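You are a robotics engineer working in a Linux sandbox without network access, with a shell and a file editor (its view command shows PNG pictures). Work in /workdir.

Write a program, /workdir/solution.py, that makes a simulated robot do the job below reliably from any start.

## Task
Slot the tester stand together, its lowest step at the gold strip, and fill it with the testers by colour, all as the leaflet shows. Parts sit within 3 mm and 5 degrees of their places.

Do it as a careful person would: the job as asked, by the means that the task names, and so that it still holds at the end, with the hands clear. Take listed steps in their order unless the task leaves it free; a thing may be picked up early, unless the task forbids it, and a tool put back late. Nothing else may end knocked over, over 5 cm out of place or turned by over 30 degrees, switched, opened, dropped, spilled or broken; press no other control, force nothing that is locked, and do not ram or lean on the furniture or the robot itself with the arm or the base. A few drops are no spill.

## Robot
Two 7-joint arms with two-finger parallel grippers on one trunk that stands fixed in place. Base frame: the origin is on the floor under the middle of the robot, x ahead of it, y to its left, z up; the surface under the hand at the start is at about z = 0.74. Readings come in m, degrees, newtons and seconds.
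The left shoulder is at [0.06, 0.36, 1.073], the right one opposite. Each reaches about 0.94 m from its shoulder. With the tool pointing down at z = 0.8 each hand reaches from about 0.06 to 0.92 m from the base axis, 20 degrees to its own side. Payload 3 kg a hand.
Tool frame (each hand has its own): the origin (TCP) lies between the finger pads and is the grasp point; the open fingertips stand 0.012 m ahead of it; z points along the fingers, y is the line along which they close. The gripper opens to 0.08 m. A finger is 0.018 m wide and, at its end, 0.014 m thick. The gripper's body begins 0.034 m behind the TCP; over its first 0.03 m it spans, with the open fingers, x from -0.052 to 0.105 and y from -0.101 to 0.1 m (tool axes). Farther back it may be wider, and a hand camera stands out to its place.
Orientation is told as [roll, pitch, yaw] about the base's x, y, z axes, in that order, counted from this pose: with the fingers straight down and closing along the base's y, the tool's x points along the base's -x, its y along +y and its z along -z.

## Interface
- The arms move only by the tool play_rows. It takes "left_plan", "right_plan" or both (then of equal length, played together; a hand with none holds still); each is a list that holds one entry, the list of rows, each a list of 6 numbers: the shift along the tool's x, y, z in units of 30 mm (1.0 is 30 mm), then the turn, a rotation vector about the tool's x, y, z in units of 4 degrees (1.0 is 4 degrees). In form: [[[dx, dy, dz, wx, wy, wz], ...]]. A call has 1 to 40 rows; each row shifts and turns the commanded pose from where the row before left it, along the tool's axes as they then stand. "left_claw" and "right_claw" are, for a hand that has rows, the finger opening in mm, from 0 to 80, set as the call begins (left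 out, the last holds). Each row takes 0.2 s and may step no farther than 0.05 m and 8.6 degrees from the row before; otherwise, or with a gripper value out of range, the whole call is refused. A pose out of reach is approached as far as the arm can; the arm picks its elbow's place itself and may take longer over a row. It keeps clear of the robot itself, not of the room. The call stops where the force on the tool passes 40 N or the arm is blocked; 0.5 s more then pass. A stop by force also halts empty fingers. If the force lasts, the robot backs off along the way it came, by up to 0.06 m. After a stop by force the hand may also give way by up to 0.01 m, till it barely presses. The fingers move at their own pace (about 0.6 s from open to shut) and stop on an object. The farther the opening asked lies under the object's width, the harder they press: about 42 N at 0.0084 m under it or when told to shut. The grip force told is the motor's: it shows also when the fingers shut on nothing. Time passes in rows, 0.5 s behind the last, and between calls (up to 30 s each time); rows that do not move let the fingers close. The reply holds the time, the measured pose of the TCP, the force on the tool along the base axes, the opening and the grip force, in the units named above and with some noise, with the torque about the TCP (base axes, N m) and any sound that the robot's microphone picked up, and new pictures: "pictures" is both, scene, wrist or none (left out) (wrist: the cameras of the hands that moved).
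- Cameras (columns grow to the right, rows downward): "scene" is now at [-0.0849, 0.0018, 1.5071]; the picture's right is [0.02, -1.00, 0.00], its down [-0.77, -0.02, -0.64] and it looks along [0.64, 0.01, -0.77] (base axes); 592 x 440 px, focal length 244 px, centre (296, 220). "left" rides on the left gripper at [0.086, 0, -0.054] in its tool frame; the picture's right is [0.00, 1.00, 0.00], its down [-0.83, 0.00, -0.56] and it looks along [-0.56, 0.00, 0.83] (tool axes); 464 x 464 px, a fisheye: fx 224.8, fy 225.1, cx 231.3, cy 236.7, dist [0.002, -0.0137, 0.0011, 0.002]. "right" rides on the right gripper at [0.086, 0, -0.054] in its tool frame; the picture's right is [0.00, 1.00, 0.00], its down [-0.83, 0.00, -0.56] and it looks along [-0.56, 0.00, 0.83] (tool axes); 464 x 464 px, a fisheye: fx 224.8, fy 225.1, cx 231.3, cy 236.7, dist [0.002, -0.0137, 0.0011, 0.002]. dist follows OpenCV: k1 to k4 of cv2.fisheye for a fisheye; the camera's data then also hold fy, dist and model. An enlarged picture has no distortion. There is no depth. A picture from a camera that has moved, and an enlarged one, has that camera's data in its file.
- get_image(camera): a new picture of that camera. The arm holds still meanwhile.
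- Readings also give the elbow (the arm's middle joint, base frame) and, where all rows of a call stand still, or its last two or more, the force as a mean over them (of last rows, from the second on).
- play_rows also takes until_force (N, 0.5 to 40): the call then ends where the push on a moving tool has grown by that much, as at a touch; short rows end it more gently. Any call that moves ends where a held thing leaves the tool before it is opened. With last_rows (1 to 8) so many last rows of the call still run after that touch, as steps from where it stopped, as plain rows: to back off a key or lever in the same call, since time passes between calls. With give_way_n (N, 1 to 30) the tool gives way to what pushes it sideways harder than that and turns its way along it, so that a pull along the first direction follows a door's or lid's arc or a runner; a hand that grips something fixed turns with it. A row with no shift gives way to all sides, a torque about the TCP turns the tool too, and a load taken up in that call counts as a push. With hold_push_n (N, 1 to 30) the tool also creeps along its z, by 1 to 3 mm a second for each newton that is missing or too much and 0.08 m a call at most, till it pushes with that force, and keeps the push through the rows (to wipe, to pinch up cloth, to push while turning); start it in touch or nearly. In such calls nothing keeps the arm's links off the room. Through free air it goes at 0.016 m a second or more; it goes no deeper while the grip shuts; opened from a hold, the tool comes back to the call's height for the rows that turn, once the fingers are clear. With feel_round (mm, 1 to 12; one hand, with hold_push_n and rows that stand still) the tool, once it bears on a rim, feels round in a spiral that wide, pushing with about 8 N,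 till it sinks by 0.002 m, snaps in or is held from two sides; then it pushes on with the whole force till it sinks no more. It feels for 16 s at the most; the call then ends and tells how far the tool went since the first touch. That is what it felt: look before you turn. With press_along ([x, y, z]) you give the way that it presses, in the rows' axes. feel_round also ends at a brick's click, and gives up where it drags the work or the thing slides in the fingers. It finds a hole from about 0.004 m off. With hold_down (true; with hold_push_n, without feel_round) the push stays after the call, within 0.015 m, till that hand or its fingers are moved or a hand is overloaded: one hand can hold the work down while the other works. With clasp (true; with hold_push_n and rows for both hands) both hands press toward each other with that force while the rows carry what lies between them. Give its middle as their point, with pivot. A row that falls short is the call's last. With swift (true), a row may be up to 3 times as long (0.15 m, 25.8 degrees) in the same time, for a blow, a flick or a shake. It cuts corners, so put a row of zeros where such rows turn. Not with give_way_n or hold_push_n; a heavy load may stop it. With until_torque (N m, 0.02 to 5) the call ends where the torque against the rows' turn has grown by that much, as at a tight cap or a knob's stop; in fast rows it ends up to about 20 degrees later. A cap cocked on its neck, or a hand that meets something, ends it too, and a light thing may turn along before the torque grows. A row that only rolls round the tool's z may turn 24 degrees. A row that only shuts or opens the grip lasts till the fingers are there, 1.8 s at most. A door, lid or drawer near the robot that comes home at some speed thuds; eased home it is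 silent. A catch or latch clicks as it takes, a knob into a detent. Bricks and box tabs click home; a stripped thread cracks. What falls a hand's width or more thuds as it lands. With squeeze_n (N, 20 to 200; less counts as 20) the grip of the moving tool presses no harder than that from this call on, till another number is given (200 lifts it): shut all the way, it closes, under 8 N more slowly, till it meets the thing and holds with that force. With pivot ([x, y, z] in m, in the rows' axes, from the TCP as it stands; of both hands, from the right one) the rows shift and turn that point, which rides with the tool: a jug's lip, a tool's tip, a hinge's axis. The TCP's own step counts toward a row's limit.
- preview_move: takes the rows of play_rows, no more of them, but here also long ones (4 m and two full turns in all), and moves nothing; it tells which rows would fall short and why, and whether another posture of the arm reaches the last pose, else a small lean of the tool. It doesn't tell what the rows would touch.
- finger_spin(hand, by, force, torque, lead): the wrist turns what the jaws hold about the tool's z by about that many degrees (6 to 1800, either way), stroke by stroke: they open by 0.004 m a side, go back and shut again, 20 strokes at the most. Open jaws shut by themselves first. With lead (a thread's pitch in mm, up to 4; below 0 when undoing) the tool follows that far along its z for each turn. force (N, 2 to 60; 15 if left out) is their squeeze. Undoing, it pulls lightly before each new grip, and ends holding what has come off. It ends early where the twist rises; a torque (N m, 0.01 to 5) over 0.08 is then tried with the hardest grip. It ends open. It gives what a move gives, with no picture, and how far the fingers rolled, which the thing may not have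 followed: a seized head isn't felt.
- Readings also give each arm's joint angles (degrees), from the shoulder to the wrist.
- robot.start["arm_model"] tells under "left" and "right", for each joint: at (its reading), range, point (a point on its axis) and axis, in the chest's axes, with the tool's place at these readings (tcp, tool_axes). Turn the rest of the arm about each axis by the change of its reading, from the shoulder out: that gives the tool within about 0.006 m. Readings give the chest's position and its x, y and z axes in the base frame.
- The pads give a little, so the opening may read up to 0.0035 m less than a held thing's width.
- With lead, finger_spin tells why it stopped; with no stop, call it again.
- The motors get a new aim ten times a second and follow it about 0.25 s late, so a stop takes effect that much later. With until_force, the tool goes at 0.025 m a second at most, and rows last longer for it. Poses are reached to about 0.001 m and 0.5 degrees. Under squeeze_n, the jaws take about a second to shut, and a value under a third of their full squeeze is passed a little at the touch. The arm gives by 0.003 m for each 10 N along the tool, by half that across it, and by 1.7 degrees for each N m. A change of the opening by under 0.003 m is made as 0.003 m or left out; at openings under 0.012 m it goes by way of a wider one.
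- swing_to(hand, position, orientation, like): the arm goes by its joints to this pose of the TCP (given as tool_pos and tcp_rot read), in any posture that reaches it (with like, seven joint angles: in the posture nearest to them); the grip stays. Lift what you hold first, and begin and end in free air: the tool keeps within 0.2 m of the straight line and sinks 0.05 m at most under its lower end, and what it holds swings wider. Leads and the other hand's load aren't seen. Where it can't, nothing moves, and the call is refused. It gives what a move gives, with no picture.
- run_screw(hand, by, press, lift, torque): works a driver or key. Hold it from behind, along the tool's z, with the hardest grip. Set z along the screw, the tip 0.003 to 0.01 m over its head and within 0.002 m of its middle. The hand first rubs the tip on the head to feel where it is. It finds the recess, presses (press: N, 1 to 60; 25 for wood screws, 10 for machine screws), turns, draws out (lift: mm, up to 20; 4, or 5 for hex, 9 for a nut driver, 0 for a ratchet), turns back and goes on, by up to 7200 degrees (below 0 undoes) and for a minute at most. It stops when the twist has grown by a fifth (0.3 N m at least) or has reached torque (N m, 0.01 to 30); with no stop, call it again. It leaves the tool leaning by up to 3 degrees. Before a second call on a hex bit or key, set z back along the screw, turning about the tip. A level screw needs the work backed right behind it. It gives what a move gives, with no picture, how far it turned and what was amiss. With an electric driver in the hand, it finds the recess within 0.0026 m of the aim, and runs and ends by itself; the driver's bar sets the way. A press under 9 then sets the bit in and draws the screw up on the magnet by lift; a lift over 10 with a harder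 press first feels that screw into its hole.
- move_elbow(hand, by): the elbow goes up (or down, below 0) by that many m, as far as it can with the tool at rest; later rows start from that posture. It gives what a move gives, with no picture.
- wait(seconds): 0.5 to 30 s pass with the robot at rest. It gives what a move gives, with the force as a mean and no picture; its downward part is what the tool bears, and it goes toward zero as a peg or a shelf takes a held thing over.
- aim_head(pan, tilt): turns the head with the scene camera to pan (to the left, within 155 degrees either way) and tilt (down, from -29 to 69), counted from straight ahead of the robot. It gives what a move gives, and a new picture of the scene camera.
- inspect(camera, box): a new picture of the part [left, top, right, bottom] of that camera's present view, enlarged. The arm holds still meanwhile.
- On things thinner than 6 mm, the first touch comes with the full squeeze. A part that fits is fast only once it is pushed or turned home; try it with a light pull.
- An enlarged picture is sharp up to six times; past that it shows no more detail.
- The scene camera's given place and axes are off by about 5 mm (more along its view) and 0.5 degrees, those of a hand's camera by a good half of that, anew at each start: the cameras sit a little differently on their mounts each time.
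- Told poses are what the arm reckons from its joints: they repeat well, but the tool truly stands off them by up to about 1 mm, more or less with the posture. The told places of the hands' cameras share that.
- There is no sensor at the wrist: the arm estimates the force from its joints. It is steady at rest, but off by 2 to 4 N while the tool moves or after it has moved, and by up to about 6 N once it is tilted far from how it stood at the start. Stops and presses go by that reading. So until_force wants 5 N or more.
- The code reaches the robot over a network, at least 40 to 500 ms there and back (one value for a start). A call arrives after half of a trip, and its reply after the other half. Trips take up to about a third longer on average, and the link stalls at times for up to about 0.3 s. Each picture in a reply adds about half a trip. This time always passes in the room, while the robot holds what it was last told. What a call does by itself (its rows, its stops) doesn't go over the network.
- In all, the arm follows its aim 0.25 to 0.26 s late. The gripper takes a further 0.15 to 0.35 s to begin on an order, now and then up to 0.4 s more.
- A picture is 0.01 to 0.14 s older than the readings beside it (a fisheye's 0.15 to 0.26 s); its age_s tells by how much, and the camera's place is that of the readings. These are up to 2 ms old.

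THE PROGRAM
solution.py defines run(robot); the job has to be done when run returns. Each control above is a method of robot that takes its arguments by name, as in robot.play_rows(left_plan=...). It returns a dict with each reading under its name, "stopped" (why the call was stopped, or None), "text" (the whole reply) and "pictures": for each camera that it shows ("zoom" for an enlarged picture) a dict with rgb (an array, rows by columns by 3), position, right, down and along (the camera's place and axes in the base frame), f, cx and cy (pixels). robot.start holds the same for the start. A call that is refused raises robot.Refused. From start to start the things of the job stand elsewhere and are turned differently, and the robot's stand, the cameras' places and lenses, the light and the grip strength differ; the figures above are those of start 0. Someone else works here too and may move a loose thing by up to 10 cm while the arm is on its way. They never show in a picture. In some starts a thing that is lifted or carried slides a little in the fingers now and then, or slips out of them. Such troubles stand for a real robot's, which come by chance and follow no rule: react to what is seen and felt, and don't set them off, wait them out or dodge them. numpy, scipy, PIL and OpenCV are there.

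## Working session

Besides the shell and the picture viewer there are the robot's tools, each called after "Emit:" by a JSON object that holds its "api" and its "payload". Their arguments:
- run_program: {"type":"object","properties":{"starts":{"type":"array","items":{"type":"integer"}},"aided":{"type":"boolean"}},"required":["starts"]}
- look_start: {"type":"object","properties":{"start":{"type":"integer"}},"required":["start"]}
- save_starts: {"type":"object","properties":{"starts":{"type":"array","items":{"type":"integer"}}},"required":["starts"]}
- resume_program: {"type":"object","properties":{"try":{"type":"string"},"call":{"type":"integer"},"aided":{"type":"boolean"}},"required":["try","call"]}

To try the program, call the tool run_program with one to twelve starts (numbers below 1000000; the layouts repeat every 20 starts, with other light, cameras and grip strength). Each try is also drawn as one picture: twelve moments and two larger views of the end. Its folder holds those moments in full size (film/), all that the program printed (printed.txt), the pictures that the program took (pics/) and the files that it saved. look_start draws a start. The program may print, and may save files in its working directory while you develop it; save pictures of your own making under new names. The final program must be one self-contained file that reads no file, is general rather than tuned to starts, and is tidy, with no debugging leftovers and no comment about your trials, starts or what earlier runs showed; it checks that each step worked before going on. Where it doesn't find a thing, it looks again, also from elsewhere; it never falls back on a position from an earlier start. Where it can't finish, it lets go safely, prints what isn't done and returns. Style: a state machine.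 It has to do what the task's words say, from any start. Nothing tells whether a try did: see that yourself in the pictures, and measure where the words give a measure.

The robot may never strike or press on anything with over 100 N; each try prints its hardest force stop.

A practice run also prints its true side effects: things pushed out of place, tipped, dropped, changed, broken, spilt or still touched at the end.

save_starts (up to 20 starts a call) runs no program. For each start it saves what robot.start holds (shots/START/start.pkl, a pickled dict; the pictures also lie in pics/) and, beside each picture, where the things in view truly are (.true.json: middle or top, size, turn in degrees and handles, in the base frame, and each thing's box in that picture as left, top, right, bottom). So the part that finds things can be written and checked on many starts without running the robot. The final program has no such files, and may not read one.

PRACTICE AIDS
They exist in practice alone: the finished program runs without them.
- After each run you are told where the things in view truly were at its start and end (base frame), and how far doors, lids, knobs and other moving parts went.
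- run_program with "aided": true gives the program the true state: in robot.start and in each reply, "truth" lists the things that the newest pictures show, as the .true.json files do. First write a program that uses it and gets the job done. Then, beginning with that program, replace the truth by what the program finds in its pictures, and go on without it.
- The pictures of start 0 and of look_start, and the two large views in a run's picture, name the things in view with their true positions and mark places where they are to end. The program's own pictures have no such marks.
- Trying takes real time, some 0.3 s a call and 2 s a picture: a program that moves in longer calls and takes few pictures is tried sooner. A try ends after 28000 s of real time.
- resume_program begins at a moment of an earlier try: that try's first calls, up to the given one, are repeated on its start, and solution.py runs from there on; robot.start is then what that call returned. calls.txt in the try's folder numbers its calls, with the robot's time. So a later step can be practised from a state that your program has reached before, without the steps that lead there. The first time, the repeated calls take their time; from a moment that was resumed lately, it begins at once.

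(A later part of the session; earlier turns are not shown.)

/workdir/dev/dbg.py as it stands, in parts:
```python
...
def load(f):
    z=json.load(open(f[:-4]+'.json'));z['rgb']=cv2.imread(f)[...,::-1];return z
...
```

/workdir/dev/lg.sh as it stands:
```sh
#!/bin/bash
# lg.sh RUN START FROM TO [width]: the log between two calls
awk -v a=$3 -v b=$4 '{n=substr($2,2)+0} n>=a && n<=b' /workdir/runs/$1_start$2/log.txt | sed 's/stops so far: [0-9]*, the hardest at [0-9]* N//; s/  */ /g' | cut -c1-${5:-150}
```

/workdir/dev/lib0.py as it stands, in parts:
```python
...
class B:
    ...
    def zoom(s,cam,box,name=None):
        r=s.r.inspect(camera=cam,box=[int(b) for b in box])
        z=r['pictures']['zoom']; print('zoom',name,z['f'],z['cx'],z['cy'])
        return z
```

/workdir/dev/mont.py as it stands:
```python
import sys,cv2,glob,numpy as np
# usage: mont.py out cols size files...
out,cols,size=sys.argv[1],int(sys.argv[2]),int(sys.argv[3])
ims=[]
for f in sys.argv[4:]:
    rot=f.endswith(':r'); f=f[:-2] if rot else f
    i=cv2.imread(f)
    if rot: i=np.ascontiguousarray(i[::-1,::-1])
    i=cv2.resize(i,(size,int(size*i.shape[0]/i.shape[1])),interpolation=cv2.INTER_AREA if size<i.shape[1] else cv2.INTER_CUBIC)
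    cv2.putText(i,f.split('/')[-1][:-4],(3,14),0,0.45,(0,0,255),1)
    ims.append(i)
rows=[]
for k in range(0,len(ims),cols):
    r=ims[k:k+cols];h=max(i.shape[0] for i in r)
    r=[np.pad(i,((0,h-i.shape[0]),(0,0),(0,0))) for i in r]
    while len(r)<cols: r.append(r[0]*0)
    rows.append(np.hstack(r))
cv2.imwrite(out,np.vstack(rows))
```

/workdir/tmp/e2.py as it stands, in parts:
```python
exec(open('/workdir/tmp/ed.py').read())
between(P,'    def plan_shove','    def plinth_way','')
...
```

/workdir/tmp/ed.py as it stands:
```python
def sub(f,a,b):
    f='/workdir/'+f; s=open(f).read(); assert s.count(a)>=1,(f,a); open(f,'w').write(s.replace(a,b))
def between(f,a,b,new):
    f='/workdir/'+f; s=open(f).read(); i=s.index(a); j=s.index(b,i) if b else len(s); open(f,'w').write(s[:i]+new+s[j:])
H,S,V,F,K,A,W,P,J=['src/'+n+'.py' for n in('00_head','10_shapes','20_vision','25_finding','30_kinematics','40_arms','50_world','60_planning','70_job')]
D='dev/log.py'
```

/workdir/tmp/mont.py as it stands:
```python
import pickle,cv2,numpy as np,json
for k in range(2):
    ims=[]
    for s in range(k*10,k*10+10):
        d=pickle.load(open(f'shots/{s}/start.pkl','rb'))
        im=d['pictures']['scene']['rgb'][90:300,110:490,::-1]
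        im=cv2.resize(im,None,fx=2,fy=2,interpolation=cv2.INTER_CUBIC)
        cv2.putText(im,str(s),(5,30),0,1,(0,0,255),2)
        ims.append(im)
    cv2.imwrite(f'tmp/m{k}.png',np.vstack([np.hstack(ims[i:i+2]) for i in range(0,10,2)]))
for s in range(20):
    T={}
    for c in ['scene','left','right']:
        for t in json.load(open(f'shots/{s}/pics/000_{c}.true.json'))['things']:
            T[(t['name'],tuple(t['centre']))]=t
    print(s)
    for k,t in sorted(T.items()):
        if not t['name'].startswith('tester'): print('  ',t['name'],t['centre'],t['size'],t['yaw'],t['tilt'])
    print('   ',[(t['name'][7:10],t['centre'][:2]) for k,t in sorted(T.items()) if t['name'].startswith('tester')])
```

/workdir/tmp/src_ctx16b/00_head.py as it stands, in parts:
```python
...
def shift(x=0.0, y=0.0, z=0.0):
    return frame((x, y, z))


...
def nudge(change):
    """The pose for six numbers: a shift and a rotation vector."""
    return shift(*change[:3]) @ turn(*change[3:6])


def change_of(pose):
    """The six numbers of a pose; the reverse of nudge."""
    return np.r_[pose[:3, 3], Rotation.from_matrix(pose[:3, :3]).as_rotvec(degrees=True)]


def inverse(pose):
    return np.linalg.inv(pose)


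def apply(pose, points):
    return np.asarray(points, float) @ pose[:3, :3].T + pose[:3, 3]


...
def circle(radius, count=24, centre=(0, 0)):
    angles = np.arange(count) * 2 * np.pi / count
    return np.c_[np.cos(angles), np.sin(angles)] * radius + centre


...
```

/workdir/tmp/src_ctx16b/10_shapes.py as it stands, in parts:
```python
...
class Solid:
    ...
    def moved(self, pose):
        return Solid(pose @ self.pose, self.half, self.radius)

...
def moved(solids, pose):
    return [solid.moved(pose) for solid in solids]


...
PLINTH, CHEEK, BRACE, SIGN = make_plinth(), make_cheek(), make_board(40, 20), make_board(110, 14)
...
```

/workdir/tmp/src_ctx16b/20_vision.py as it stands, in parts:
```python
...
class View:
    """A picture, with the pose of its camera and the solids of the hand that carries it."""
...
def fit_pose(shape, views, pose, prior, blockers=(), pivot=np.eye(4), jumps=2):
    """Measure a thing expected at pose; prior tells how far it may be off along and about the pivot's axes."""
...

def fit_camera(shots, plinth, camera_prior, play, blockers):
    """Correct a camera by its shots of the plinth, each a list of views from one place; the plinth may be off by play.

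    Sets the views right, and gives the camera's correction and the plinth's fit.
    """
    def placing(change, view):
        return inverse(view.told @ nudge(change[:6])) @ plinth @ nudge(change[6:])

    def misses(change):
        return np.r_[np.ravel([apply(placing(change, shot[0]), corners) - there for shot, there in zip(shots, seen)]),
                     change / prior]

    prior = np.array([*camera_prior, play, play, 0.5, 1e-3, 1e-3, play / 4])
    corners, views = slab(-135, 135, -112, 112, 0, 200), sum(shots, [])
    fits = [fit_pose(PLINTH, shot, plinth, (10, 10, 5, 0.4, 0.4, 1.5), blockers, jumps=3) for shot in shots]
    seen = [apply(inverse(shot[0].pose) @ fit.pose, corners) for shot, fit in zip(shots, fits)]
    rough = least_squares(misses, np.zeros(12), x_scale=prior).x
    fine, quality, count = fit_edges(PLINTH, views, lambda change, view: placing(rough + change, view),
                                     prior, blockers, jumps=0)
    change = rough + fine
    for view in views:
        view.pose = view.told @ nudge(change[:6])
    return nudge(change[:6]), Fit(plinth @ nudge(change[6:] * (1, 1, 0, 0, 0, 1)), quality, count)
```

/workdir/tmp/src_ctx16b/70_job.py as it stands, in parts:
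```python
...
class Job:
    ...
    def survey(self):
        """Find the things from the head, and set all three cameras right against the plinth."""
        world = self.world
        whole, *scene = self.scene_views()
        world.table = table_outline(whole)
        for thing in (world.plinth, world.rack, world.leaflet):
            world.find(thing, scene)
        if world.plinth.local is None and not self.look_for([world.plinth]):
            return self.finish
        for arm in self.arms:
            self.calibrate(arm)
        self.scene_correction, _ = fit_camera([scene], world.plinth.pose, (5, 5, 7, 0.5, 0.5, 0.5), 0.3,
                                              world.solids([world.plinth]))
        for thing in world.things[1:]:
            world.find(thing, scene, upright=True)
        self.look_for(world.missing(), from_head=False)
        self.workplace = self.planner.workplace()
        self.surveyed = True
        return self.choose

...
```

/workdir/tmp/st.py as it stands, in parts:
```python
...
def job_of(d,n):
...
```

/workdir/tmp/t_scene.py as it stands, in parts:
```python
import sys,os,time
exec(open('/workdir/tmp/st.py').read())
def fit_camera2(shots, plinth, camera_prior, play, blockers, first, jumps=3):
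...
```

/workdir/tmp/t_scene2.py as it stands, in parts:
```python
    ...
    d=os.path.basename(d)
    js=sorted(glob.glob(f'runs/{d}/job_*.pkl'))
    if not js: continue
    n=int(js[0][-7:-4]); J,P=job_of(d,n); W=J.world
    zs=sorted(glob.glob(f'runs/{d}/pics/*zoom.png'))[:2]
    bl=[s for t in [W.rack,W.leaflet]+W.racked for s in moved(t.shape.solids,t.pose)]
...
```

```bash
cd /workdir; python3 - <<'EOF'
exec(open('/workdir/tmp/ed.py').read())
sub(V,'''def fit_camera(shots,''','''def fit_plinth(shot, plinth, blockers):
    """Where the plinth seems to be, in views from a camera that is not yet set right."""
    fits = []
    for offset in ((0, 0), *circle(22, 6)):
        fits.append(fit_pose(PLINTH, shot, shift(*offset) @ plinth, (10, 10, 10, 0.5, 0.5, 1.5), blockers, jumps=3))
        if fits[-1].quality > 0.85:
            break
    return max(fits, key=lambda fit: fit.quality)


def fit_camera(shots,''')
sub(V,'''    fits = [fit_pose(PLINTH, shot, plinth, (10, 10, 5, 0.4, 0.4, 1.5), blockers, jumps=3) for shot in shots]
    seen = [apply(inverse(shot[0].pose) @ fit.pose, corners) for shot, fit in zip(shots, fits)]
''','''    seen = [apply(inverse(shot[0].pose) @ fit_plinth(shot, plinth, blockers).pose, corners) for shot in shots]
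''')
sub(J,"(5, 5, 7, 0.5, 0.5, 0.5), 0.3,","(5, 5, 12, 0.5, 0.5, 0.5), 0.3,")
EOF
cat > tmp/t_scene3.py <<'EOF'
import sys,os,time
exec(open('/workdir/tmp/st.py').read())
rng=np.random.default_rng(1)
bad=0; N=0
for d in sys.argv[1:]:
    d=os.path.basename(d)
    js=sorted(glob.glob(f'runs/{d}/job_*.pkl'))
    if not js: continue
    n=int(js[0][-7:-4]); J,P=job_of(d,n); W=J.world
    zs=sorted(glob.glob(f'runs/{d}/pics/*zoom.png'))[:2]
    bl=[s for t in [W.rack,W.leaflet]+W.racked for s in moved(t.shape.solids,t.pose)]
    views=[View(load(z)) for z in zs]
    c0,f0=fit_camera([views],W.plinth.pose,(5,5,12,.5,.5,.5),0.3,bl); q0=f0.quality
    true=views[0].told@c0
    print(d,change_of(c0),'%.2f'%q0,'was',change_of(J.scene_correction))
    for k in range(4):
        e=rng.normal(size=6)*(5,5,0,.5,.5,.5); e[2]=rng.uniform(-35,25)
        for v in views: v.told=v.pose=true@inverse(nudge(e))
        c,f=fit_camera([views],W.plinth.pose,(5,5,12,.5,.5,.5),0.3,bl); c=change_of(c)
        ok=abs(c[2]-e[2])<4 and f.quality>q0-0.08; bad+=not ok
        N+=1
        if not ok: print('    BAD',d,e,c,f.quality,flush=True)
print(N,bad)
EOF
time python3 tmp/t_scene3.py runs/056_start3* runs/055_start35[2-9]
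```

```text
056_start364 [ 3.1  5.2 -2.9  0.1 -0.1 -0.2] 0.98 was [ 3.2  5.2 -2.9  0.1 -0.1 -0.2]
056_start365 [-0.2  1.8 -6.8  0.8  0.6 -0. ] 0.97 was [ 0.   1.8 -6.7  0.8  0.6 -0. ]
056_start366 [ 0.  -6.4 -6.3 -0.4 -0.3 -0.7] 0.98 was [ 0.  -6.2 -6.2 -0.3 -0.3 -0.7]
056_start367 [ -3.5   1.2 -14.7   0.6  -0.1  -0. ] 0.86 was [ -3.2   1.5 -14.4   0.6  -0.1  -0. ]
056_start368 [ -3.1   3.  -14.   -0.2   0.2  -0.2] 0.99 was [ -3.    3.  -13.9  -0.2   0.2  -0.2]
056_start369 [-0.6 -1.7 -5.5 -0.  -0.2  0.2] 0.91 was [-0.6 -1.6 -5.4 -0.  -0.2  0.1]
056_start370 [  1.7  -5.4 -14.6  -0.5   0.5   0.1] 0.99 was [  1.9  -5.  -14.5  -0.5   0.5   0.1]
056_start371 [ -0.8   5.7 -17.3  -0.1  -0.3  -0.2] 0.97 was [ -0.7   5.8 -17.2  -0.1  -0.3  -0.2]
056_start372 [-4.6 -0.2 -1.8  0.4  0.  -0.2] 0.94 was [-4.5 -0.2 -1.8  0.4  0.  -0.2]
056_start373 [  5.1   2.5 -11.5  -0.1  -0.3  -0.4] 0.97 was [  5.1   2.6 -11.5  -0.1  -0.3  -0.4]
056_start374 [  4.5  -0.3 -22.6   0.9   0.3   0.2] 0.98 was [  7.  -13.7  14.4   0.2  -0.    0.4]
056_start375 [ 0.6 -0.6 -3.6 -0.4 -0.2  0.6] 0.92 was [ 0.4 -0.5 -3.5 -0.4 -0.2  0.5]
055_start352 [-0.8  4.2 -8.5  0.2  0.2 -0.1] 0.95 was [-0.7  4.2 -8.5  0.2  0.2 -0.1]
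055_start353 [ 2.1  0.6 -1.7  0.  -0.3  0.1] 0.96 was [ 2.   0.7 -1.6  0.  -0.3  0.1]
055_start354 [ 5.2 -0.3 -0.8  0.5  0.8  0.3] 0.96 was [ 5.4 -0.3 -0.8  0.5  0.7  0.3]
055_start355 [ 0.5  2.4 -4.6  0.1  0.   0.4] 0.98 was [ 0.4  2.5 -4.6  0.1  0.   0.4]
055_start356 [ 3.9 -4.7 -4.4 -0.6  0.3 -0.5] 0.89 was [ 4.1 -4.7 -4.3 -0.6  0.3 -0.5]
    BAD 055_start356 [ -2.1   0.3 -34.9   1.1   0.5  -0.1] [ 3.5 -8.1 18.4  1.3  0.3 -0.2] 0.6752380952380952
055_start357 [-1.9  4.6  7.   0.4  0.4  0. ] 0.94 was [-1.7  4.5  6.9  0.3  0.3  0. ]
055_start358 [-4.5  5.2 -0.9 -0.1 -0.  -0.4] 0.98 was [-4.4  5.2 -0.9 -0.1 -0.  -0.4]
055_start359 [ 2.  -5.3 -1.8  0.1 -0.4  0.1] 0.95 was [ 1.9 -5.2 -1.7  0.1 -0.4  0.1]
80 1
real	0m32.146s
user	0m59.802s
sys	0m2.030s
```

```bash
cd /workdir; dev/lg.sh 056 368 118 175 170 | head -120
```

```text
207.1 #118 SIDE scene 118 f 1876
207.1 #118 fit group18 pr 3 d [ 0.4 -1.7 0.7 -0. -0. -0. ] q 0.75 939 0.8
207.1 #118 fit BRACE pr 1.5 d [ 0.2 -0.9 -0.9 -1.4 -0.1 -0. ] q 0.95 253 1.1
207.1 #118 SEATED cross brace q 0.95 h -0.6
207.1 #118 STATE choose
207.1 #118 STATE take pot shelf right turn 0 grip [0] seating True
208.9 #119 play_ r 2 [628.2 -80.2 924.8] [ 0.1 -0.1 95.6] F [0.9 1.2 0.1] gap 13.7 
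211.4 #120 swing r 0 [519.9 277.9 899.4] [ 0.1 0.1 90.3] F [ 1.1 -0.4 1.2] gap 13.7 
212.7 #121 play_ r 3 {'right_claw': 35.0} [520.2 278.4 860. ] [ 0.2 0.1 90.4] F [1.3 1.1 1.2] gap 34.6 
212.7 #121 LOOK right 121
212.7 #121 fit group1 pr 5.0 d [-0.7 -1.2 0. 0. -0. -0.1] q 0.99 356 1.0
212.7 #121 fit group1 pr 5.0 d [-0. -1.3 0. 0. 0. -0.1] q 0.96 302 0.8
212.7 #121 fit group1 pr 5.0 d [-0.8 -1.1 0. 0. 0. 0. ] q 1.00 305 1.0
212.7 #121 fit DROPPER pr 5.0 d [-0.6 -0.9 -0. 0. 0. 0. ] q 0.80 184 1.0
212.7 #121 fit DROPPER pr 5.0 d [-1.8 -0.2 -0. 0. -0. 0. ] q 0.81 186 1.0
214.8 #122 play_ r 4 [519.7 276.5 793.8] [ 0.1 0.1 90.4] F [-0.4 0.3 1.5] gap 34.6 
216.9 #123 play_ r 1 {'until_force': 10} [519.5 277. 757.6] [ 0.2 0.1 90.4] F [1. 1.1 2.4] gap 34.6 
218.1 #124 play_ r 1 {'right_claw': 0.0} [519.6 277. 757.6] [ 0.1 0. 90.3] F [1. 1. 2.7] gap 25.9 
219.4 #125 play_ r 3 [519.4 276.7 781.9] [ 0.2 0.1 90.4] F [ 0.9 1.4 -0.9] gap 25.9 
219.4 #125 STATE put pot shelf right turn 0 grip [0] seating True
221.2 #126 play_ r 4 [519. 276.7 948.7] [ 0.3 0.2 90.4] F [1.3 0.6 0.7] gap 25.9 
224.0 #127 swing r 0 [543.8 -5.5 950. ] [-0.2 -0.1 5.3] F [2.1 0.9 0.5] gap 25.9 
225.1 #128 play_ r 2 [543.9 -5.4 949.8] [-0.2 -0.1 5.4] F [2. 1. 0.5] gap 25.9 
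225.1 #128 LOOK right 128
225.1 #128 fit group18 pr 5.0 d [ 0. 0. -0. 0. 0. -0.1] q 0.84 693 0.6
225.1 #128 fit POT_SHELF pr 1.2 d [-1.6 0.2 -0.9 0. 0.8 0.2] q 0.84 313 0.9
225.1 #128 fit POT_SHELF pr 5 d [-1.6 0.2 -7. 0. 0.9 0.2] q 0.84 313 0.9
225.1 #128 fit POT_SHELF pr 5 d [ 3. 0.7 -10.8 -0.1 4.1 0.1] q 0.27 320 0.9
225.1 #128 fit POT_SHELF pr 10 d [-1.6 0.2 -7. 0. 0.9 0.2] q 0.84 312 0.9
225.1 #128 fit group18 pr 1.2 d [-0. 0. -0.1 0. 0. -0. ] q 0.84 708 0.6
227.6 #129 play_ r 5 [543. -5.7 848.4] [-0.2 -0.6 5.4] F [0.2 1.2 0.4] gap 25.9 
229.0 #130 play_ r 1 {'until_force': 9} [542.8 -6. 828.4] [-0.2 -0.6 5.4] F [1. 1.1 2.1] gap 25.9 
230.1 #131 play_ r 2 [542.8 -6. 828.4] [-0.2 -0.6 5.4] F [1.1 1.2 2.1] gap 25.9 
230.1 #131 LOOK right 131
230.1 #131 fit group18 pr 5.0 d [ 0.4 0.3 0. -0. 0. -0. ] q 0.80 468 0.5
230.1 #131 fit POT_SHELF pr 1.2 d [-1.4 -0.3 -1.1 0. 0.6 0.2] q 0.83 313 0.9
230.1 #131 fit POT_SHELF pr 5 d [-1.1 -0.3 -7. 0. -0.4 0. ] q 0.83 313 0.9
230.1 #131 fit POT_SHELF pr 5 d [ 2.9 -0.4 -12.3 0.7 0.4 0.8] q 0.30 317 0.9
230.1 #131 fit POT_SHELF pr 10 d [-1.4 -0.3 -7.2 0. 0.8 0.2] q 0.84 312 0.9
230.1 #131 fit group18 pr 1.2 d [ 0.1 -0.1 0.3 -0. 0. 0. ] q 0.81 466 0.5
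232.0 #132 play_ r 2 [542.8 -6. 820.9] [-0.2 -0.6 5.4] F [0.6 0.7 0.2] gap 25.9 
233.5 #133 play_ r 1 {'until_force': 14} [543. -5.8 814.1] [ 0.1 -0.5 5.5] F [ 0.1 -0.1 1.5] gap 25.9 STOP the force on the tool changed by as much as was asked 
234.5 #134 play_ r 2 [543. -5.7 814.1] [ 0.1 -0.5 5.5] F [0.4 0.2 1. ] gap 25.9 
234.5 #134 LOOK right 134
234.5 #134 fit POT_SHELF pr 1.2 d [-1.4 0.1 -0.9 -0.1 -0.2 0. ] q 0.90 312 0.9
234.5 #134 SLIDE pot shelf r False end-home [ 0. 0.5 11.3] miss 11.7 fails 0
235.6 #135 play_ r 1 {'until_force': 9} [543.3 -6.5 815.1] [-0.3 0.1 5.5] F [ 1.4 0.7 -0.4] gap 25.9 
237.0 #136 play_ r 4 [543. -6.8 846.5] [-0.3 0.1 5.5] F [ 0.7 0.3 -1.6] gap 25.9 
237.0 #136 STATE failed pot shelf
237.0 #136 STATE choose
237.0 #136 STATE put pot shelf right turn 0 grip [0] seating True
238.1 #137 play_ r 1 [543.1 -6.8 874.3] [-0.3 0.1 5.5] F [ 0.9 1.2 -1.1] gap 25.9 
239.0 #138 swing r 0 [543.1 -6.7 874.7] [-0.3 0.1 5.5] F [ 0.7 1. -1.2] gap 25.9 
240.1 #139 play_ r 2 [543.1 -6.7 874.7] [-0.3 0.1 5.5] F [ 0.8 1. -1.2] gap 25.9 
240.1 #139 LOOK right 139
240.1 #139 fit group18 pr 5.0 d [ 0. 0.1 0. -0. -0. -0. ] q 0.84 533 0.5
240.1 #139 fit POT_SHELF pr 1.2 d [-1. -0.2 -1.3 -0.1 -0.1 -0. ] q 0.82 312 0.9
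240.1 #139 fit POT_SHELF pr 5 d [-1.5 -0.2 -7.4 -0.1 1. 0.2] q 0.87 312 0.9
240.1 #139 fit POT_SHELF pr 5 d [ 0.3 -0.4 -10.7 -0.1 -3.4 0.1] q 0.33 324 0.9
240.1 #139 fit POT_SHELF pr 10 d [-1.5 -0.2 -7.4 -0.1 1. 0.2] q 0.87 312 0.9
240.1 #139 fit group18 pr 1.2 d [ 0. -0.1 0.4 0. 0. 0. ] q 0.85 531 0.5
242.0 #140 play_ r 2 [543.8 -5.7 849. ] [-0.3 0.1 5.5] F [-0.2 1.2 1.6] gap 25.9 
243.5 #141 play_ r 1 {'until_force': 9} [543.3 -5.9 829. ] [-0.3 0.1 5.5] F [0.3 2. 0.2] gap 25.9 
244.5 #142 play_ r 2 [543.2 -5.9 828.6] [-0.3 0.1 5.5] F [0.3 2.1 0.3] gap 25.9 
244.5 #142 LOOK right 142
244.5 #142 fit group18 pr 5.0 d [-0.2 -0. 0. -0. -0. -0. ] q 0.79 466 0.5
244.5 #142 fit POT_SHELF pr 1.2 d [-1.1 -0.2 -1.2 -0.2 -0.3 0. ] q 0.85 312 0.9
244.5 #142 fit POT_SHELF pr 5 d [-1.5 -0.2 -7.3 -0.1 0.9 0.1] q 0.81 312 0.9
244.5 #142 fit POT_SHELF pr 5 d [ 2.8 -0.2 -12.3 0.6 0. 0.7] q 0.32 316 0.9
244.5 #142 fit POT_SHELF pr 10 d [-1.5 -0.2 -7.3 -0.1 0.9 0.1] q 0.81 312 0.9
244.5 #142 fit group18 pr 1.2 d [ 0. -0.1 0.3 -0. 0. 0. ] q 0.80 466 0.5
246.4 #143 play_ r 2 [543.4 -5.9 820.9] [-0.3 0.1 5.5] F [-1.1 2.8 2.2] gap 25.9 
247.9 #144 play_ r 1 {'until_force': 14} [543.5 -5.7 814.3] [0. 0.1 5.7] F [-0.4 0.5 1.4] gap 25.9 STOP the force on the tool changed by as much as was asked 
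249.0 #145 play_ r 2 [543.5 -5.4 813.6] [-0.3 0.1 5.6] F [0.4 1.3 0.2] gap 25.9 
249.0 #145 LOOK right 145
249.0 #145 fit POT_SHELF pr 1.2 d [-1.2 -0.1 -0.7 0.2 0.2 0. ] q 0.90 311 0.9
249.0 #145 SLIDE pot shelf r False end-home [ 0.2 0.6 10.9] miss 12.0 fails 1
250.1 #146 play_ r 1 {'until_force': 9} [543.3 -6. 814.5] [0.2 0. 5.1] F [1.3 0.6 0.3] gap 25.9 
251.5 #147 play_ r 4 [543.1 -6.1 846.4] [0.2 0.1 5.1] F [ 0.5 0.2 -2. ] gap 25.9 
251.5 #147 STATE failed pot shelf
251.5 #147 STATE choose
251.5 #147 STATE put pot shelf right turn 0 grip [0] seating True
252.6 #148 play_ r 1 [542.9 -6.4 873.8] [0.2 0.1 5.1] F [0.5 0.3 0.4] gap 25.9 
253.6 #149 swing r 0 [543. -6.3 874.6] [0.2 0.1 5.1] F [0.5 0.9 0.3] gap 25.9 
254.6 #150 play_ r 2 [543.5 -6.1 874.7] [0.2 0.1 5.1] F [ 0.1 0.9 -0.3] gap 25.9 
254.6 #150 LOOK right 150
254.6 #150 fit group18 pr 5.0 d [ 0.3 -0. 0. -0. 0. 0.1] q 0.86 533 0.5
254.6 #150 fit POT_SHELF pr 1.2 d [-1.5 -0.2 -1.3 0.2 1.2 0.2] q 0.87 310 0.9
254.6 #150 fit group18 pr 1.2 d [ 0. -0.1 0.3 0. 0. 0. ] q 0.86 535 0.5
256.2 #151 play_ r 2 [542.8 -6.2 849. ] [ 0.2 -1.3 5.6] F [1.1 1.2 2. ] gap 25.9 
257.7 #152 play_ r 1 {'until_force': 9} [543.2 -6.5 828.2] [ 0.2 -1.3 5.6] F [-0.2 1.9 2.5] gap 25.9 
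258.8 #153 play_ r 2 [543.1 -6.6 828.2] [ 0.2 -1.3 5.6] F [-0.2 1.9 2.4] gap 25.9 
258.8 #153 LOOK right 153
258.8 #153 fit group18 pr 5.0 d [-0.1 0.5 0. -0. 0. -0. ] q 0.79 469 0.5
258.8 #153 fit POT_SHELF pr 1.2 d [-1.8 0. -1.4 0.2 1.1 0.1] q 0.85 310 0.9
258.8 #153 fit group18 pr 1.2 d [ 0.1 -0.1 0.3 -0. 0. 0. ] q 0.76 468 0.5
260.3 #154 play_ r 2 [543.9 -6.3 820.6] [ 0.2 -1.2 5.6] F [0. 0.1 2.2] gap 25.9 
262.0 #155 play_ r 1 {'until_force': 14} [543.4 -5.8 814.2] [ 0.3 -1.2 5.7] F [-0.8 1. 2.3] gap 25.9 STOP the force on the tool changed by as much as was asked 
263.1 #156 play_ r 2 [543.4 -5.8 814.2] [ 0.3 -1.2 5.7] F [-1. 1.4 1.9] gap 25.9 
263.1 #156 LOOK right 156
263.1 #156 fit POT_SHELF pr 1.2 d [-1.6 -0.1 -0.9 0.2 1.3 0.2] q 0.85 310 0.9
263.1 #156 fit POT_SHELF pr 5 d [-1.7 -0.1 -7. 0.2 1.5 0.2] q 0.85 310 0.9
263.1 #156 fit POT_SHELF pr 5 d [-1. -0.1 -9.8 -0. -4.2 -0. ] q 0.35 323 0.9
263.1 #156 fit POT_SHELF pr 10 d [-1.7 -0.1 -7. 0.2 1.6 0.2] q 0.85 310 0.9
263.1 #156 SLIDE pot shelf r False end-home [ 0.3 0.8 11.7] miss 11.5 fails 2
264.5 #157 play_ r 1 {'until_force': 9} [543.6 -6.4 814.3] [ 0.2 -1.1 5.7] F [-2.4 1.8 2.7] gap 25.6 
266.0 #158 play_ r 4 [544.4 -6.6 846.2] [ 0.2 -1.2 5.6] F [ 0.1 -0.3 -1.1] gap 25.6 
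266.0 #158 STATE failed pot shelf
266.0 #158 STATE choose
266.0 #158 STATE put pot shelf right turn 0 grip [0] seating True
267.0 #159 play_ r 1 [544.9 -6.6 875.4] [ 0.2 -1.2 5.6] F [ 1.2 1. -1.4] gap 25.6 
268.0 #160 swing r 0 [543.1 -5.6 874.8] [ 0.2 -1.3 5.6] F [1.1 1.2 0.2] gap 25.6 
269.0 #161 play_ r 2 [543.2 -5.8 874.8] [ 0.2 -1.3 5.6] F [1.1 1.2 0.2] gap 25.6 
269.0 #161 LOOK right 161
269.0 #161 fit group18 pr 5.0 d [ 0.2 -0.5 0. -0. 0. 0. ] q 0.85 540 0.5
269.0 #161 fit POT_SHELF pr 1.2 d [-1.5 -0.1 -1.1 0.1 1.5 0.2] q 0.88 310 0.9
269.0 #161 SLID pot shelf [-1.5 0. -1.1 0. 1.5 -0. ]
269.0 #161 fit group18 pr 1.2 d [ 0. -0.1 0.2 0. 0. 0. ] q 0.86 538 0.5
270.6 #162 play_ r 2 [543.2 -6.4 848.7] [ 0.2 -1.8 5.6] F [-0.1 0.5 1. ] gap 25.6 
272.1 #163 play_ r 1 {'until_force': 9} [543.1 -6.6 828.5] [ 0.2 -1.7 5.6] F [0.2 1.3 0.6] gap 25.6 
```

```bash
cd /workdir; for d in runs/05[0-6]_start*; do [ -f $d/log.txt ] && grep -E "SLIDE .* True" $d/log.txt | awk -v d=$(basename $d) '{print $4"_"$5, $NF, d}'; done > tmp/slides.txt; wc -l tmp/slides.txt; awk '{k=$1; sub(/.*_/,"",k); c[k" "$2]++} END{for(x in c) print x, c[x]}' tmp/slides.txt | sort -k1,1 -k2,2n; echo; for d in runs/05[0-6]_start*; do [ -f $d/log.txt ] && grep -E "SLIDE .* False" $d/log.txt | awk -v d=$(basename $d) '{print d, $4"_"$5}' | sort | uniq -c; done
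```

```text
756 tmp/slides.txt
brace 0 37
brace 1 3
brace 2 1
brace 5 1
cheek 0 84
cheek 1 1
cheek 6 1
dropper 0 148
dropper 1 15
dropper 2 2
dropper 4 1
dropper 5 1
pot 0 113
pot 1 7
pot 2 2
pot 3 2
pot 5 1
shelf 0 118
shelf 1 2
shelf 2 4
shelf 3 2
sign 0 42
spray 0 154
spray 1 8
spray 2 3
spray 3 2
spray 5 1

      1 050_start340 cross_brace
      4 050_start346 left_cheek
      2 054_start17 white_pot
      1 054_start2 pot_shelf
      1 055_start353 cross_brace
      1 055_start363 top_shelf
      3 056_start368 pot_shelf
      5 056_start374 cross_brace
```

```bash
cd /workdir; dev/lg.sh 056 364 326 352 150 | head -70
```

```text
629.4 #326 play_ r 1 {'until_force': 9} [580.1 -47.2 914.3] [ -0.1 -27.8 4.6] F [ 0.9 0.8 -1.6] gap 18.0 
630.5 #327 play_ r 2 [580. -47.4 914.3] [ -0.1 -27.8 4.6] F [ 0.9 0.6 -1.4] gap 18.0 
630.5 #327 LOOK right 327
630.5 #327 fit group22 pr 5.0 d [-0. -0.1 0. 0. -0. 0. ] q 0.82 1015 0.6
630.5 #327 fit DROPPER pr 1.2 d [ 0.7 0.3 -0.8 0. -0.1 -0. ] q 0.67 157 0.9
630.5 #327 fit DROPPER pr 5 d [-2.1 0.5 -6.1 -0.7 -0.3 0.4] q 0.61 155 0.9
630.5 #327 fit DROPPER pr 5 d [-0.9 0.7 2. -0.3 -1.2 0.2] q 0.40 144 0.8
630.5 #327 fit DROPPER pr 10 d [-2.1 0.5 -6.2 -0.7 -0.3 0.4] q 0.61 155 0.9
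630.5 #327 fit group1 pr 1.2 d [-0.3 -0.4 0.2 0. -0. 0.1] q 0.86 325 0.8
632.3 #328 play_ r 2 [579.9 -47.4 906.7] [ -0.2 -27.8 4.6] F [ 0.9 -0.1 -1.5] gap 18.0 
633.6 #329 play_ r 1 {'until_force': 9} [580.1 -47.3 892.3] [ -0.2 -28. 4.6] F [ 0.8 -0.2 3.8] gap 18.0 
633.6 #329 SLIDE red dropper r True end-home [ 0.1 0.6 -0.2] miss -0.2 fails 0
635.3 #330 play_ r 1 {'right_claw': 26.5} [580.2 -47.3 892.3] [ -0.2 -27.9 4.6] F [ 0.6 0.5 -1.6] gap 27.0 
635.3 #330 STATE check
637.0 #331 play_ r 5 [580.3 -48.2 944.6] [ -0.2 -27.9 4.6] F [ 1.6 1.5 -0.5] gap 27.0 
637.0 #331 LOOK right 331
637.0 #331 fit group22 pr 5.0 d [-0.1 -0.2 -0. 0. -0. -0.1] q 0.84 1085 0.6
637.0 #331 fit DROPPER pr 1.5 d [ 0.3 2.3 -0.6 0.8 0.2 0. ] q 0.74 150 0.8
637.0 #331 fit DROPPER pr 3 d [ 0.3 2.4 -4.6 0.9 0.3 -0. ] q 0.75 150 0.8
637.0 #331 SEATED red dropper q 0.74 h -0.6
637.0 #331 STATE choose
637.0 #331 STATE take orange dropper right turn 225 grip [1] seating True
639.2 #332 play_ r 1 [580.5 -48.6 975.1] [ -0.2 -27.8 4.6] F [ 1. -0.1 -1.2] gap 27.0 
646.0 #333 swing r 0 [ 327. -265.6 859.6] [ 0. -28.2 -135.1] F [-0.7 0. 0. ] gap 27.0 
647.5 #334 play_ r 3 {'right_claw': 31.5} [ 327.1 -265.6 859.6] [ 0.1 -28.2 -135.2] F [-0.7 0.1 0.1] gap 32.0 
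647.5 #334 LOOK right 334
647.5 #334 fit DROPPER pr 5.0 d [ 3. -2.6 0. -0. -0. 0. ] q 0.81 182 1.0
647.5 #334 find orange dropper False near
647.5 #334 fit POT pr 5.0 d [ 1.9 2.3 -0. -0. -0. 0. ] q 0.94 114 1.0
647.5 #334 STATE failed orange dropper
647.5 #334 STATE choose
647.5 #334 STATE search
648.6 #335 play_ l 1 [ 360.2 600. 1129.9] [ 0.1 -27.9 -71.9] F [-2.7 1.7 2.4] gap 26.9 
650.1 #336 play_ r 4 [ 327. -264.9 1009.7] [ 0.1 -27.9 -135.2] F [-1.5 0.2 0.4] gap 32.0 
650.1 #336 STATE look_for 
653.2 #337 swing r 0 [ 359.9 -600.3 1130.4] [ -0.1 -28. 71.8] F [-0.5 2.4 -0.9] gap 32.0 
654.4 #340 find orange dropper True [ 328.3 -270. 740. 0. ] 
654.4 #340 STATE choose
654.4 #340 STATE take orange dropper left turn 285 grip [0] seating True
659.9 #341 swing l 0 [ 602.8 251.6 1037.1] [ -3.2 -11.7 -69.9] F [-2.7 1.2 0.1] gap 26.9 
662.7 #342 swing l 0 [ 328.2 -269.7 924.5] [ 0. -20.1 -74.9] F [-0.4 2.6 0.3] gap 26.9 
664.1 #343 play_ l 4 {'left_claw': 31.5} [ 328.2 -269.4 860.6] [ -0.1 -20.2 -74.9] F [-0.5 -0.9 0.1] gap 32.0 
664.1 #343 LOOK left 343
664.1 #343 fit DROPPER pr 5.0 d [ 1. 2.3 -0. -0. -0. 0. ] q 0.70 184 1.0
664.1 #343 fit DROPPER pr 5 d [ 1.3 8.3 -0. -0. -0. 0. ] q 0.70 184 1.0
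664.1 #343 fit DROPPER pr 5 d [ 8.6 -3. -0. -0. 0. 0. ] q 0.15 184 1.0
664.1 #343 fit DROPPER pr 5 d [-0.5 -0.9 -0. 0. 0. 4. ] q 0.15 154 1.0
664.1 #343 fit DROPPER pr 5 d [-3.1 -2.6 -0. 0. 0. -0. ] q 0.09 152 1.0
664.1 #343 fit DROPPER pr 5 d [-4.6 -6.8 0. 0. -0. 0.7] q 0.20 142 1.0
664.1 #343 fit DROPPER pr 5 d [-1.2 5.7 0. -0. -0. 3.8] q 0.21 124 0.9
664.1 #343 find orange dropper False near
664.1 #343 fit POT pr 5.0 d [-1.3 1.7 -0. 0. -0. 0. ] q 0.92 75 0.7
664.1 #343 STATE failed orange dropper
664.1 #343 STATE choose
664.1 #343 STATE search
666.3 #344 play_ l 4 [ 328.1 -269.4 1009.6] [ -0.1 -20.1 -74.8] F [-3.5 1.3 1.3] gap 32.0 
667.2 #345 play_ r 1 [ 360.1 -600. 1130.2] [ -0.1 -28. 72. ] F [ 0.4 0.4 -0.1] gap 32.0 
667.2 #345 STATE look_for 
669.9 #346 swing l 0 [ 592.6 252.2 1075. ] [ -3.3 -11.7 -70.4] F [-2.2 -0.3 0.1] gap 32.0 
672.7 #347 swing l 0 [ 359.3 599.9 1130.1] [ 0.3 -27.9 -72.1] F [-1.3 0.5 2.1] gap 32.0 
673.8 #350 find orange dropper True [ 328.3 -269.9 740. 0. ] 
673.8 #350 STATE choose
673.8 #350 STATE take orange dropper right turn 180 grip [1] seating True
679.4 #351 swing r 0 [ 328. -269.7 859.6] [ 0.2 -27.9 180. ] F [-1.4 1. 0.1] gap 32.0 
680.7 #352 play_ r 3 {'right_claw': 31.5} [ 328.2 -269.9 859.7] [ 0.1 -27.8 179.9] F [-1.1 0.7 0.4] gap 32.0 
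680.7 #352 LOOK right 352
680.7 #352 fit DROPPER pr 5.0 d [ 1.6 1.5 -0. -0. 0. 0. ] q 0.77 182 1.0
680.7 #352 fit DROPPER pr 5 d [ 1.9 3.5 -0. -0. 0. 0. ] q 0.77 182 1.0
680.7 #352 fit DROPPER pr 5 d [11.7 -9.6 0. 0. 0. 3.5] q 0.23 152 1.0
680.7 #352 fit DROPPER pr 5 d [ 7. 10.4 -0. -0. 0. -2.6] q 0.17 160 1.0
```

```bash
cd /workdir; python3 dev/mont.py tmp/m.png 3 600 runs/056_start364/ov_334.jpg runs/056_start364/ov_343.jpg runs/056_start364/ov_352.jpg; dev/lg.sh 056 364 352 356 150 | tail -22
```

```text
680.7 #352 play_ r 3 {'right_claw': 31.5} [ 328.2 -269.9 859.7] [ 0.1 -27.8 179.9] F [-1.1 0.7 0.4] gap 32.0 
680.7 #352 LOOK right 352
680.7 #352 fit DROPPER pr 5.0 d [ 1.6 1.5 -0. -0. 0. 0. ] q 0.77 182 1.0
680.7 #352 fit DROPPER pr 5 d [ 1.9 3.5 -0. -0. 0. 0. ] q 0.77 182 1.0
680.7 #352 fit DROPPER pr 5 d [11.7 -9.6 0. 0. 0. 3.5] q 0.23 152 1.0
680.7 #352 fit DROPPER pr 5 d [ 7. 10.4 -0. -0. 0. -2.6] q 0.17 160 1.0
680.7 #352 fit DROPPER pr 5 d [13.6 8.6 0. -0. 0. -0.4] q 0.12 154 1.0
680.7 #352 fit DROPPER pr 5 d [-2.6 -4. 0. 0. -0. 0.1] q 0.16 154 1.0
680.7 #352 fit DROPPER pr 5 d [ -3.6 -11.5 0. 0. 0. 4.9] q 0.36 164 0.9
680.7 #352 find orange dropper True [ 329.9 -268.4 740. 0. ] near
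680.7 #352 fit POT pr 5.0 d [-0.1 -0.4 0. 0. 0. 0. ] q 0.74 114 1.0
682.6 #353 play_ r 2 [ 330. -268.4 847.5] [ 0.1 -27.9 179.9] F [-1.3 0.3 0.3] gap 32.0 
684.7 #354 play_ r 1 {'until_force': 10} [ 329.5 -268.3 811.2] [ 0.1 -27.9 179.9] F [-1.2 1. 0.3] gap 32.0 
686.0 #355 play_ r 1 {'right_claw': 0.0} [ 329.5 -268.3 811.3] [ 0.1 -27.9 179.9] F [-1.1 1.3 0.1] gap 17.9 
687.2 #356 play_ r 3 [ 329.6 -268.1 836.2] [ 0.1 -27.8 179.9] F [-1.3 1. -0.4] gap 17.9 
687.2 #356 STATE put orange dropper right turn 180 grip [1] seating True
```

View /workdir/tmp/m.png

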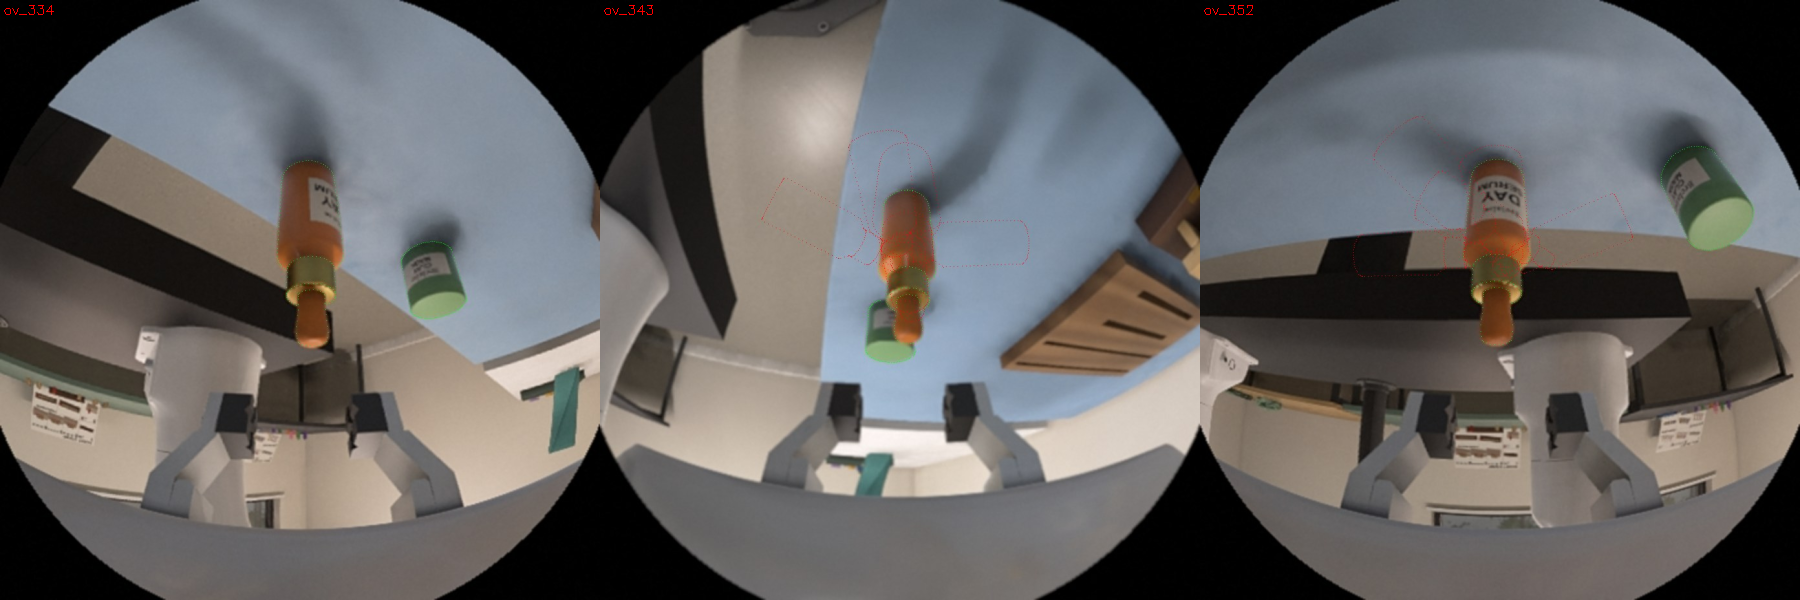

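```bash
cd /workdir; ls tmp/*.py | head -80; sed -n 1,12p runs/056_start364/calls.txt; grep -n "pics" runs/056_start364/calls.txt | head -5; ls runs/056_start364/pics | tail -5; ls runs/056_start364/st_* | wc -l;  ls runs/056_start364/pics/*{left,right}.png | wc -l
```

```text
tmp/a1.py
tmp/a2.py
tmp/a3.py
tmp/a4.py
tmp/a5.py
tmp/bench.py
tmp/bench_lib.py
tmp/bench_show.py
tmp/cal.py
tmp/cal2.py
tmp/cal3.py
tmp/collect.py
tmp/crop.py
tmp/dbg_old.py
tmp/drop_off.py
tmp/drops.py
tmp/dry.py
tmp/dry_old.py
tmp/e.py
tmp/e1.py
tmp/e2.py
tmp/e3.py
tmp/e4.py
tmp/e5.py
tmp/e6.py
tmp/ed.py
tmp/err.py
tmp/f3d.py
tmp/f3e.py
tmp/f3f.py
tmp/f3g.py
tmp/find.py
tmp/fuzz.py
tmp/fuzz2.py
tmp/fuzz3.py
tmp/gripstat.py
tmp/hold.py
tmp/hold2.py
tmp/lay.py
tmp/lay2.py
tmp/leaf.py
tmp/m.py
tmp/m2.py
tmp/mont.py
tmp/o.py
tmp/pic.py
tmp/prof.py
tmp/prof2.py
tmp/reach.py
tmp/resume_state.py
tmp/rooms.py
tmp/slips.py
tmp/slips2.py
tmp/st.py
tmp/surv.py
tmp/t.py
tmp/t1.py
tmp/t10.py
tmp/t11.py
tmp/t2.py
tmp/t3.py
tmp/t4.py
tmp/t5.py
tmp/t6.py
tmp/t7.py
tmp/t8.py
tmp/t9.py
tmp/t_scene.py
tmp/t_scene2.py
tmp/t_scene3.py
tmp/x.py
1 3.9 s swing_to
2 8.1 s swing_to
3 9.3 s aim_head
4 9.5 s inspect
5 9.8 s inspect
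6 16.2 s swing_to
7 19.2 s swing_to
8 20.2 s play_rows
9 22.9 s swing_to
10 24.0 s play_rows
11 26.9 s swing_to
12 28.0 s play_rows
508_zoom.png
509_right.json
509_right.png
510_zoom.json
510_zoom.png
107
109
```

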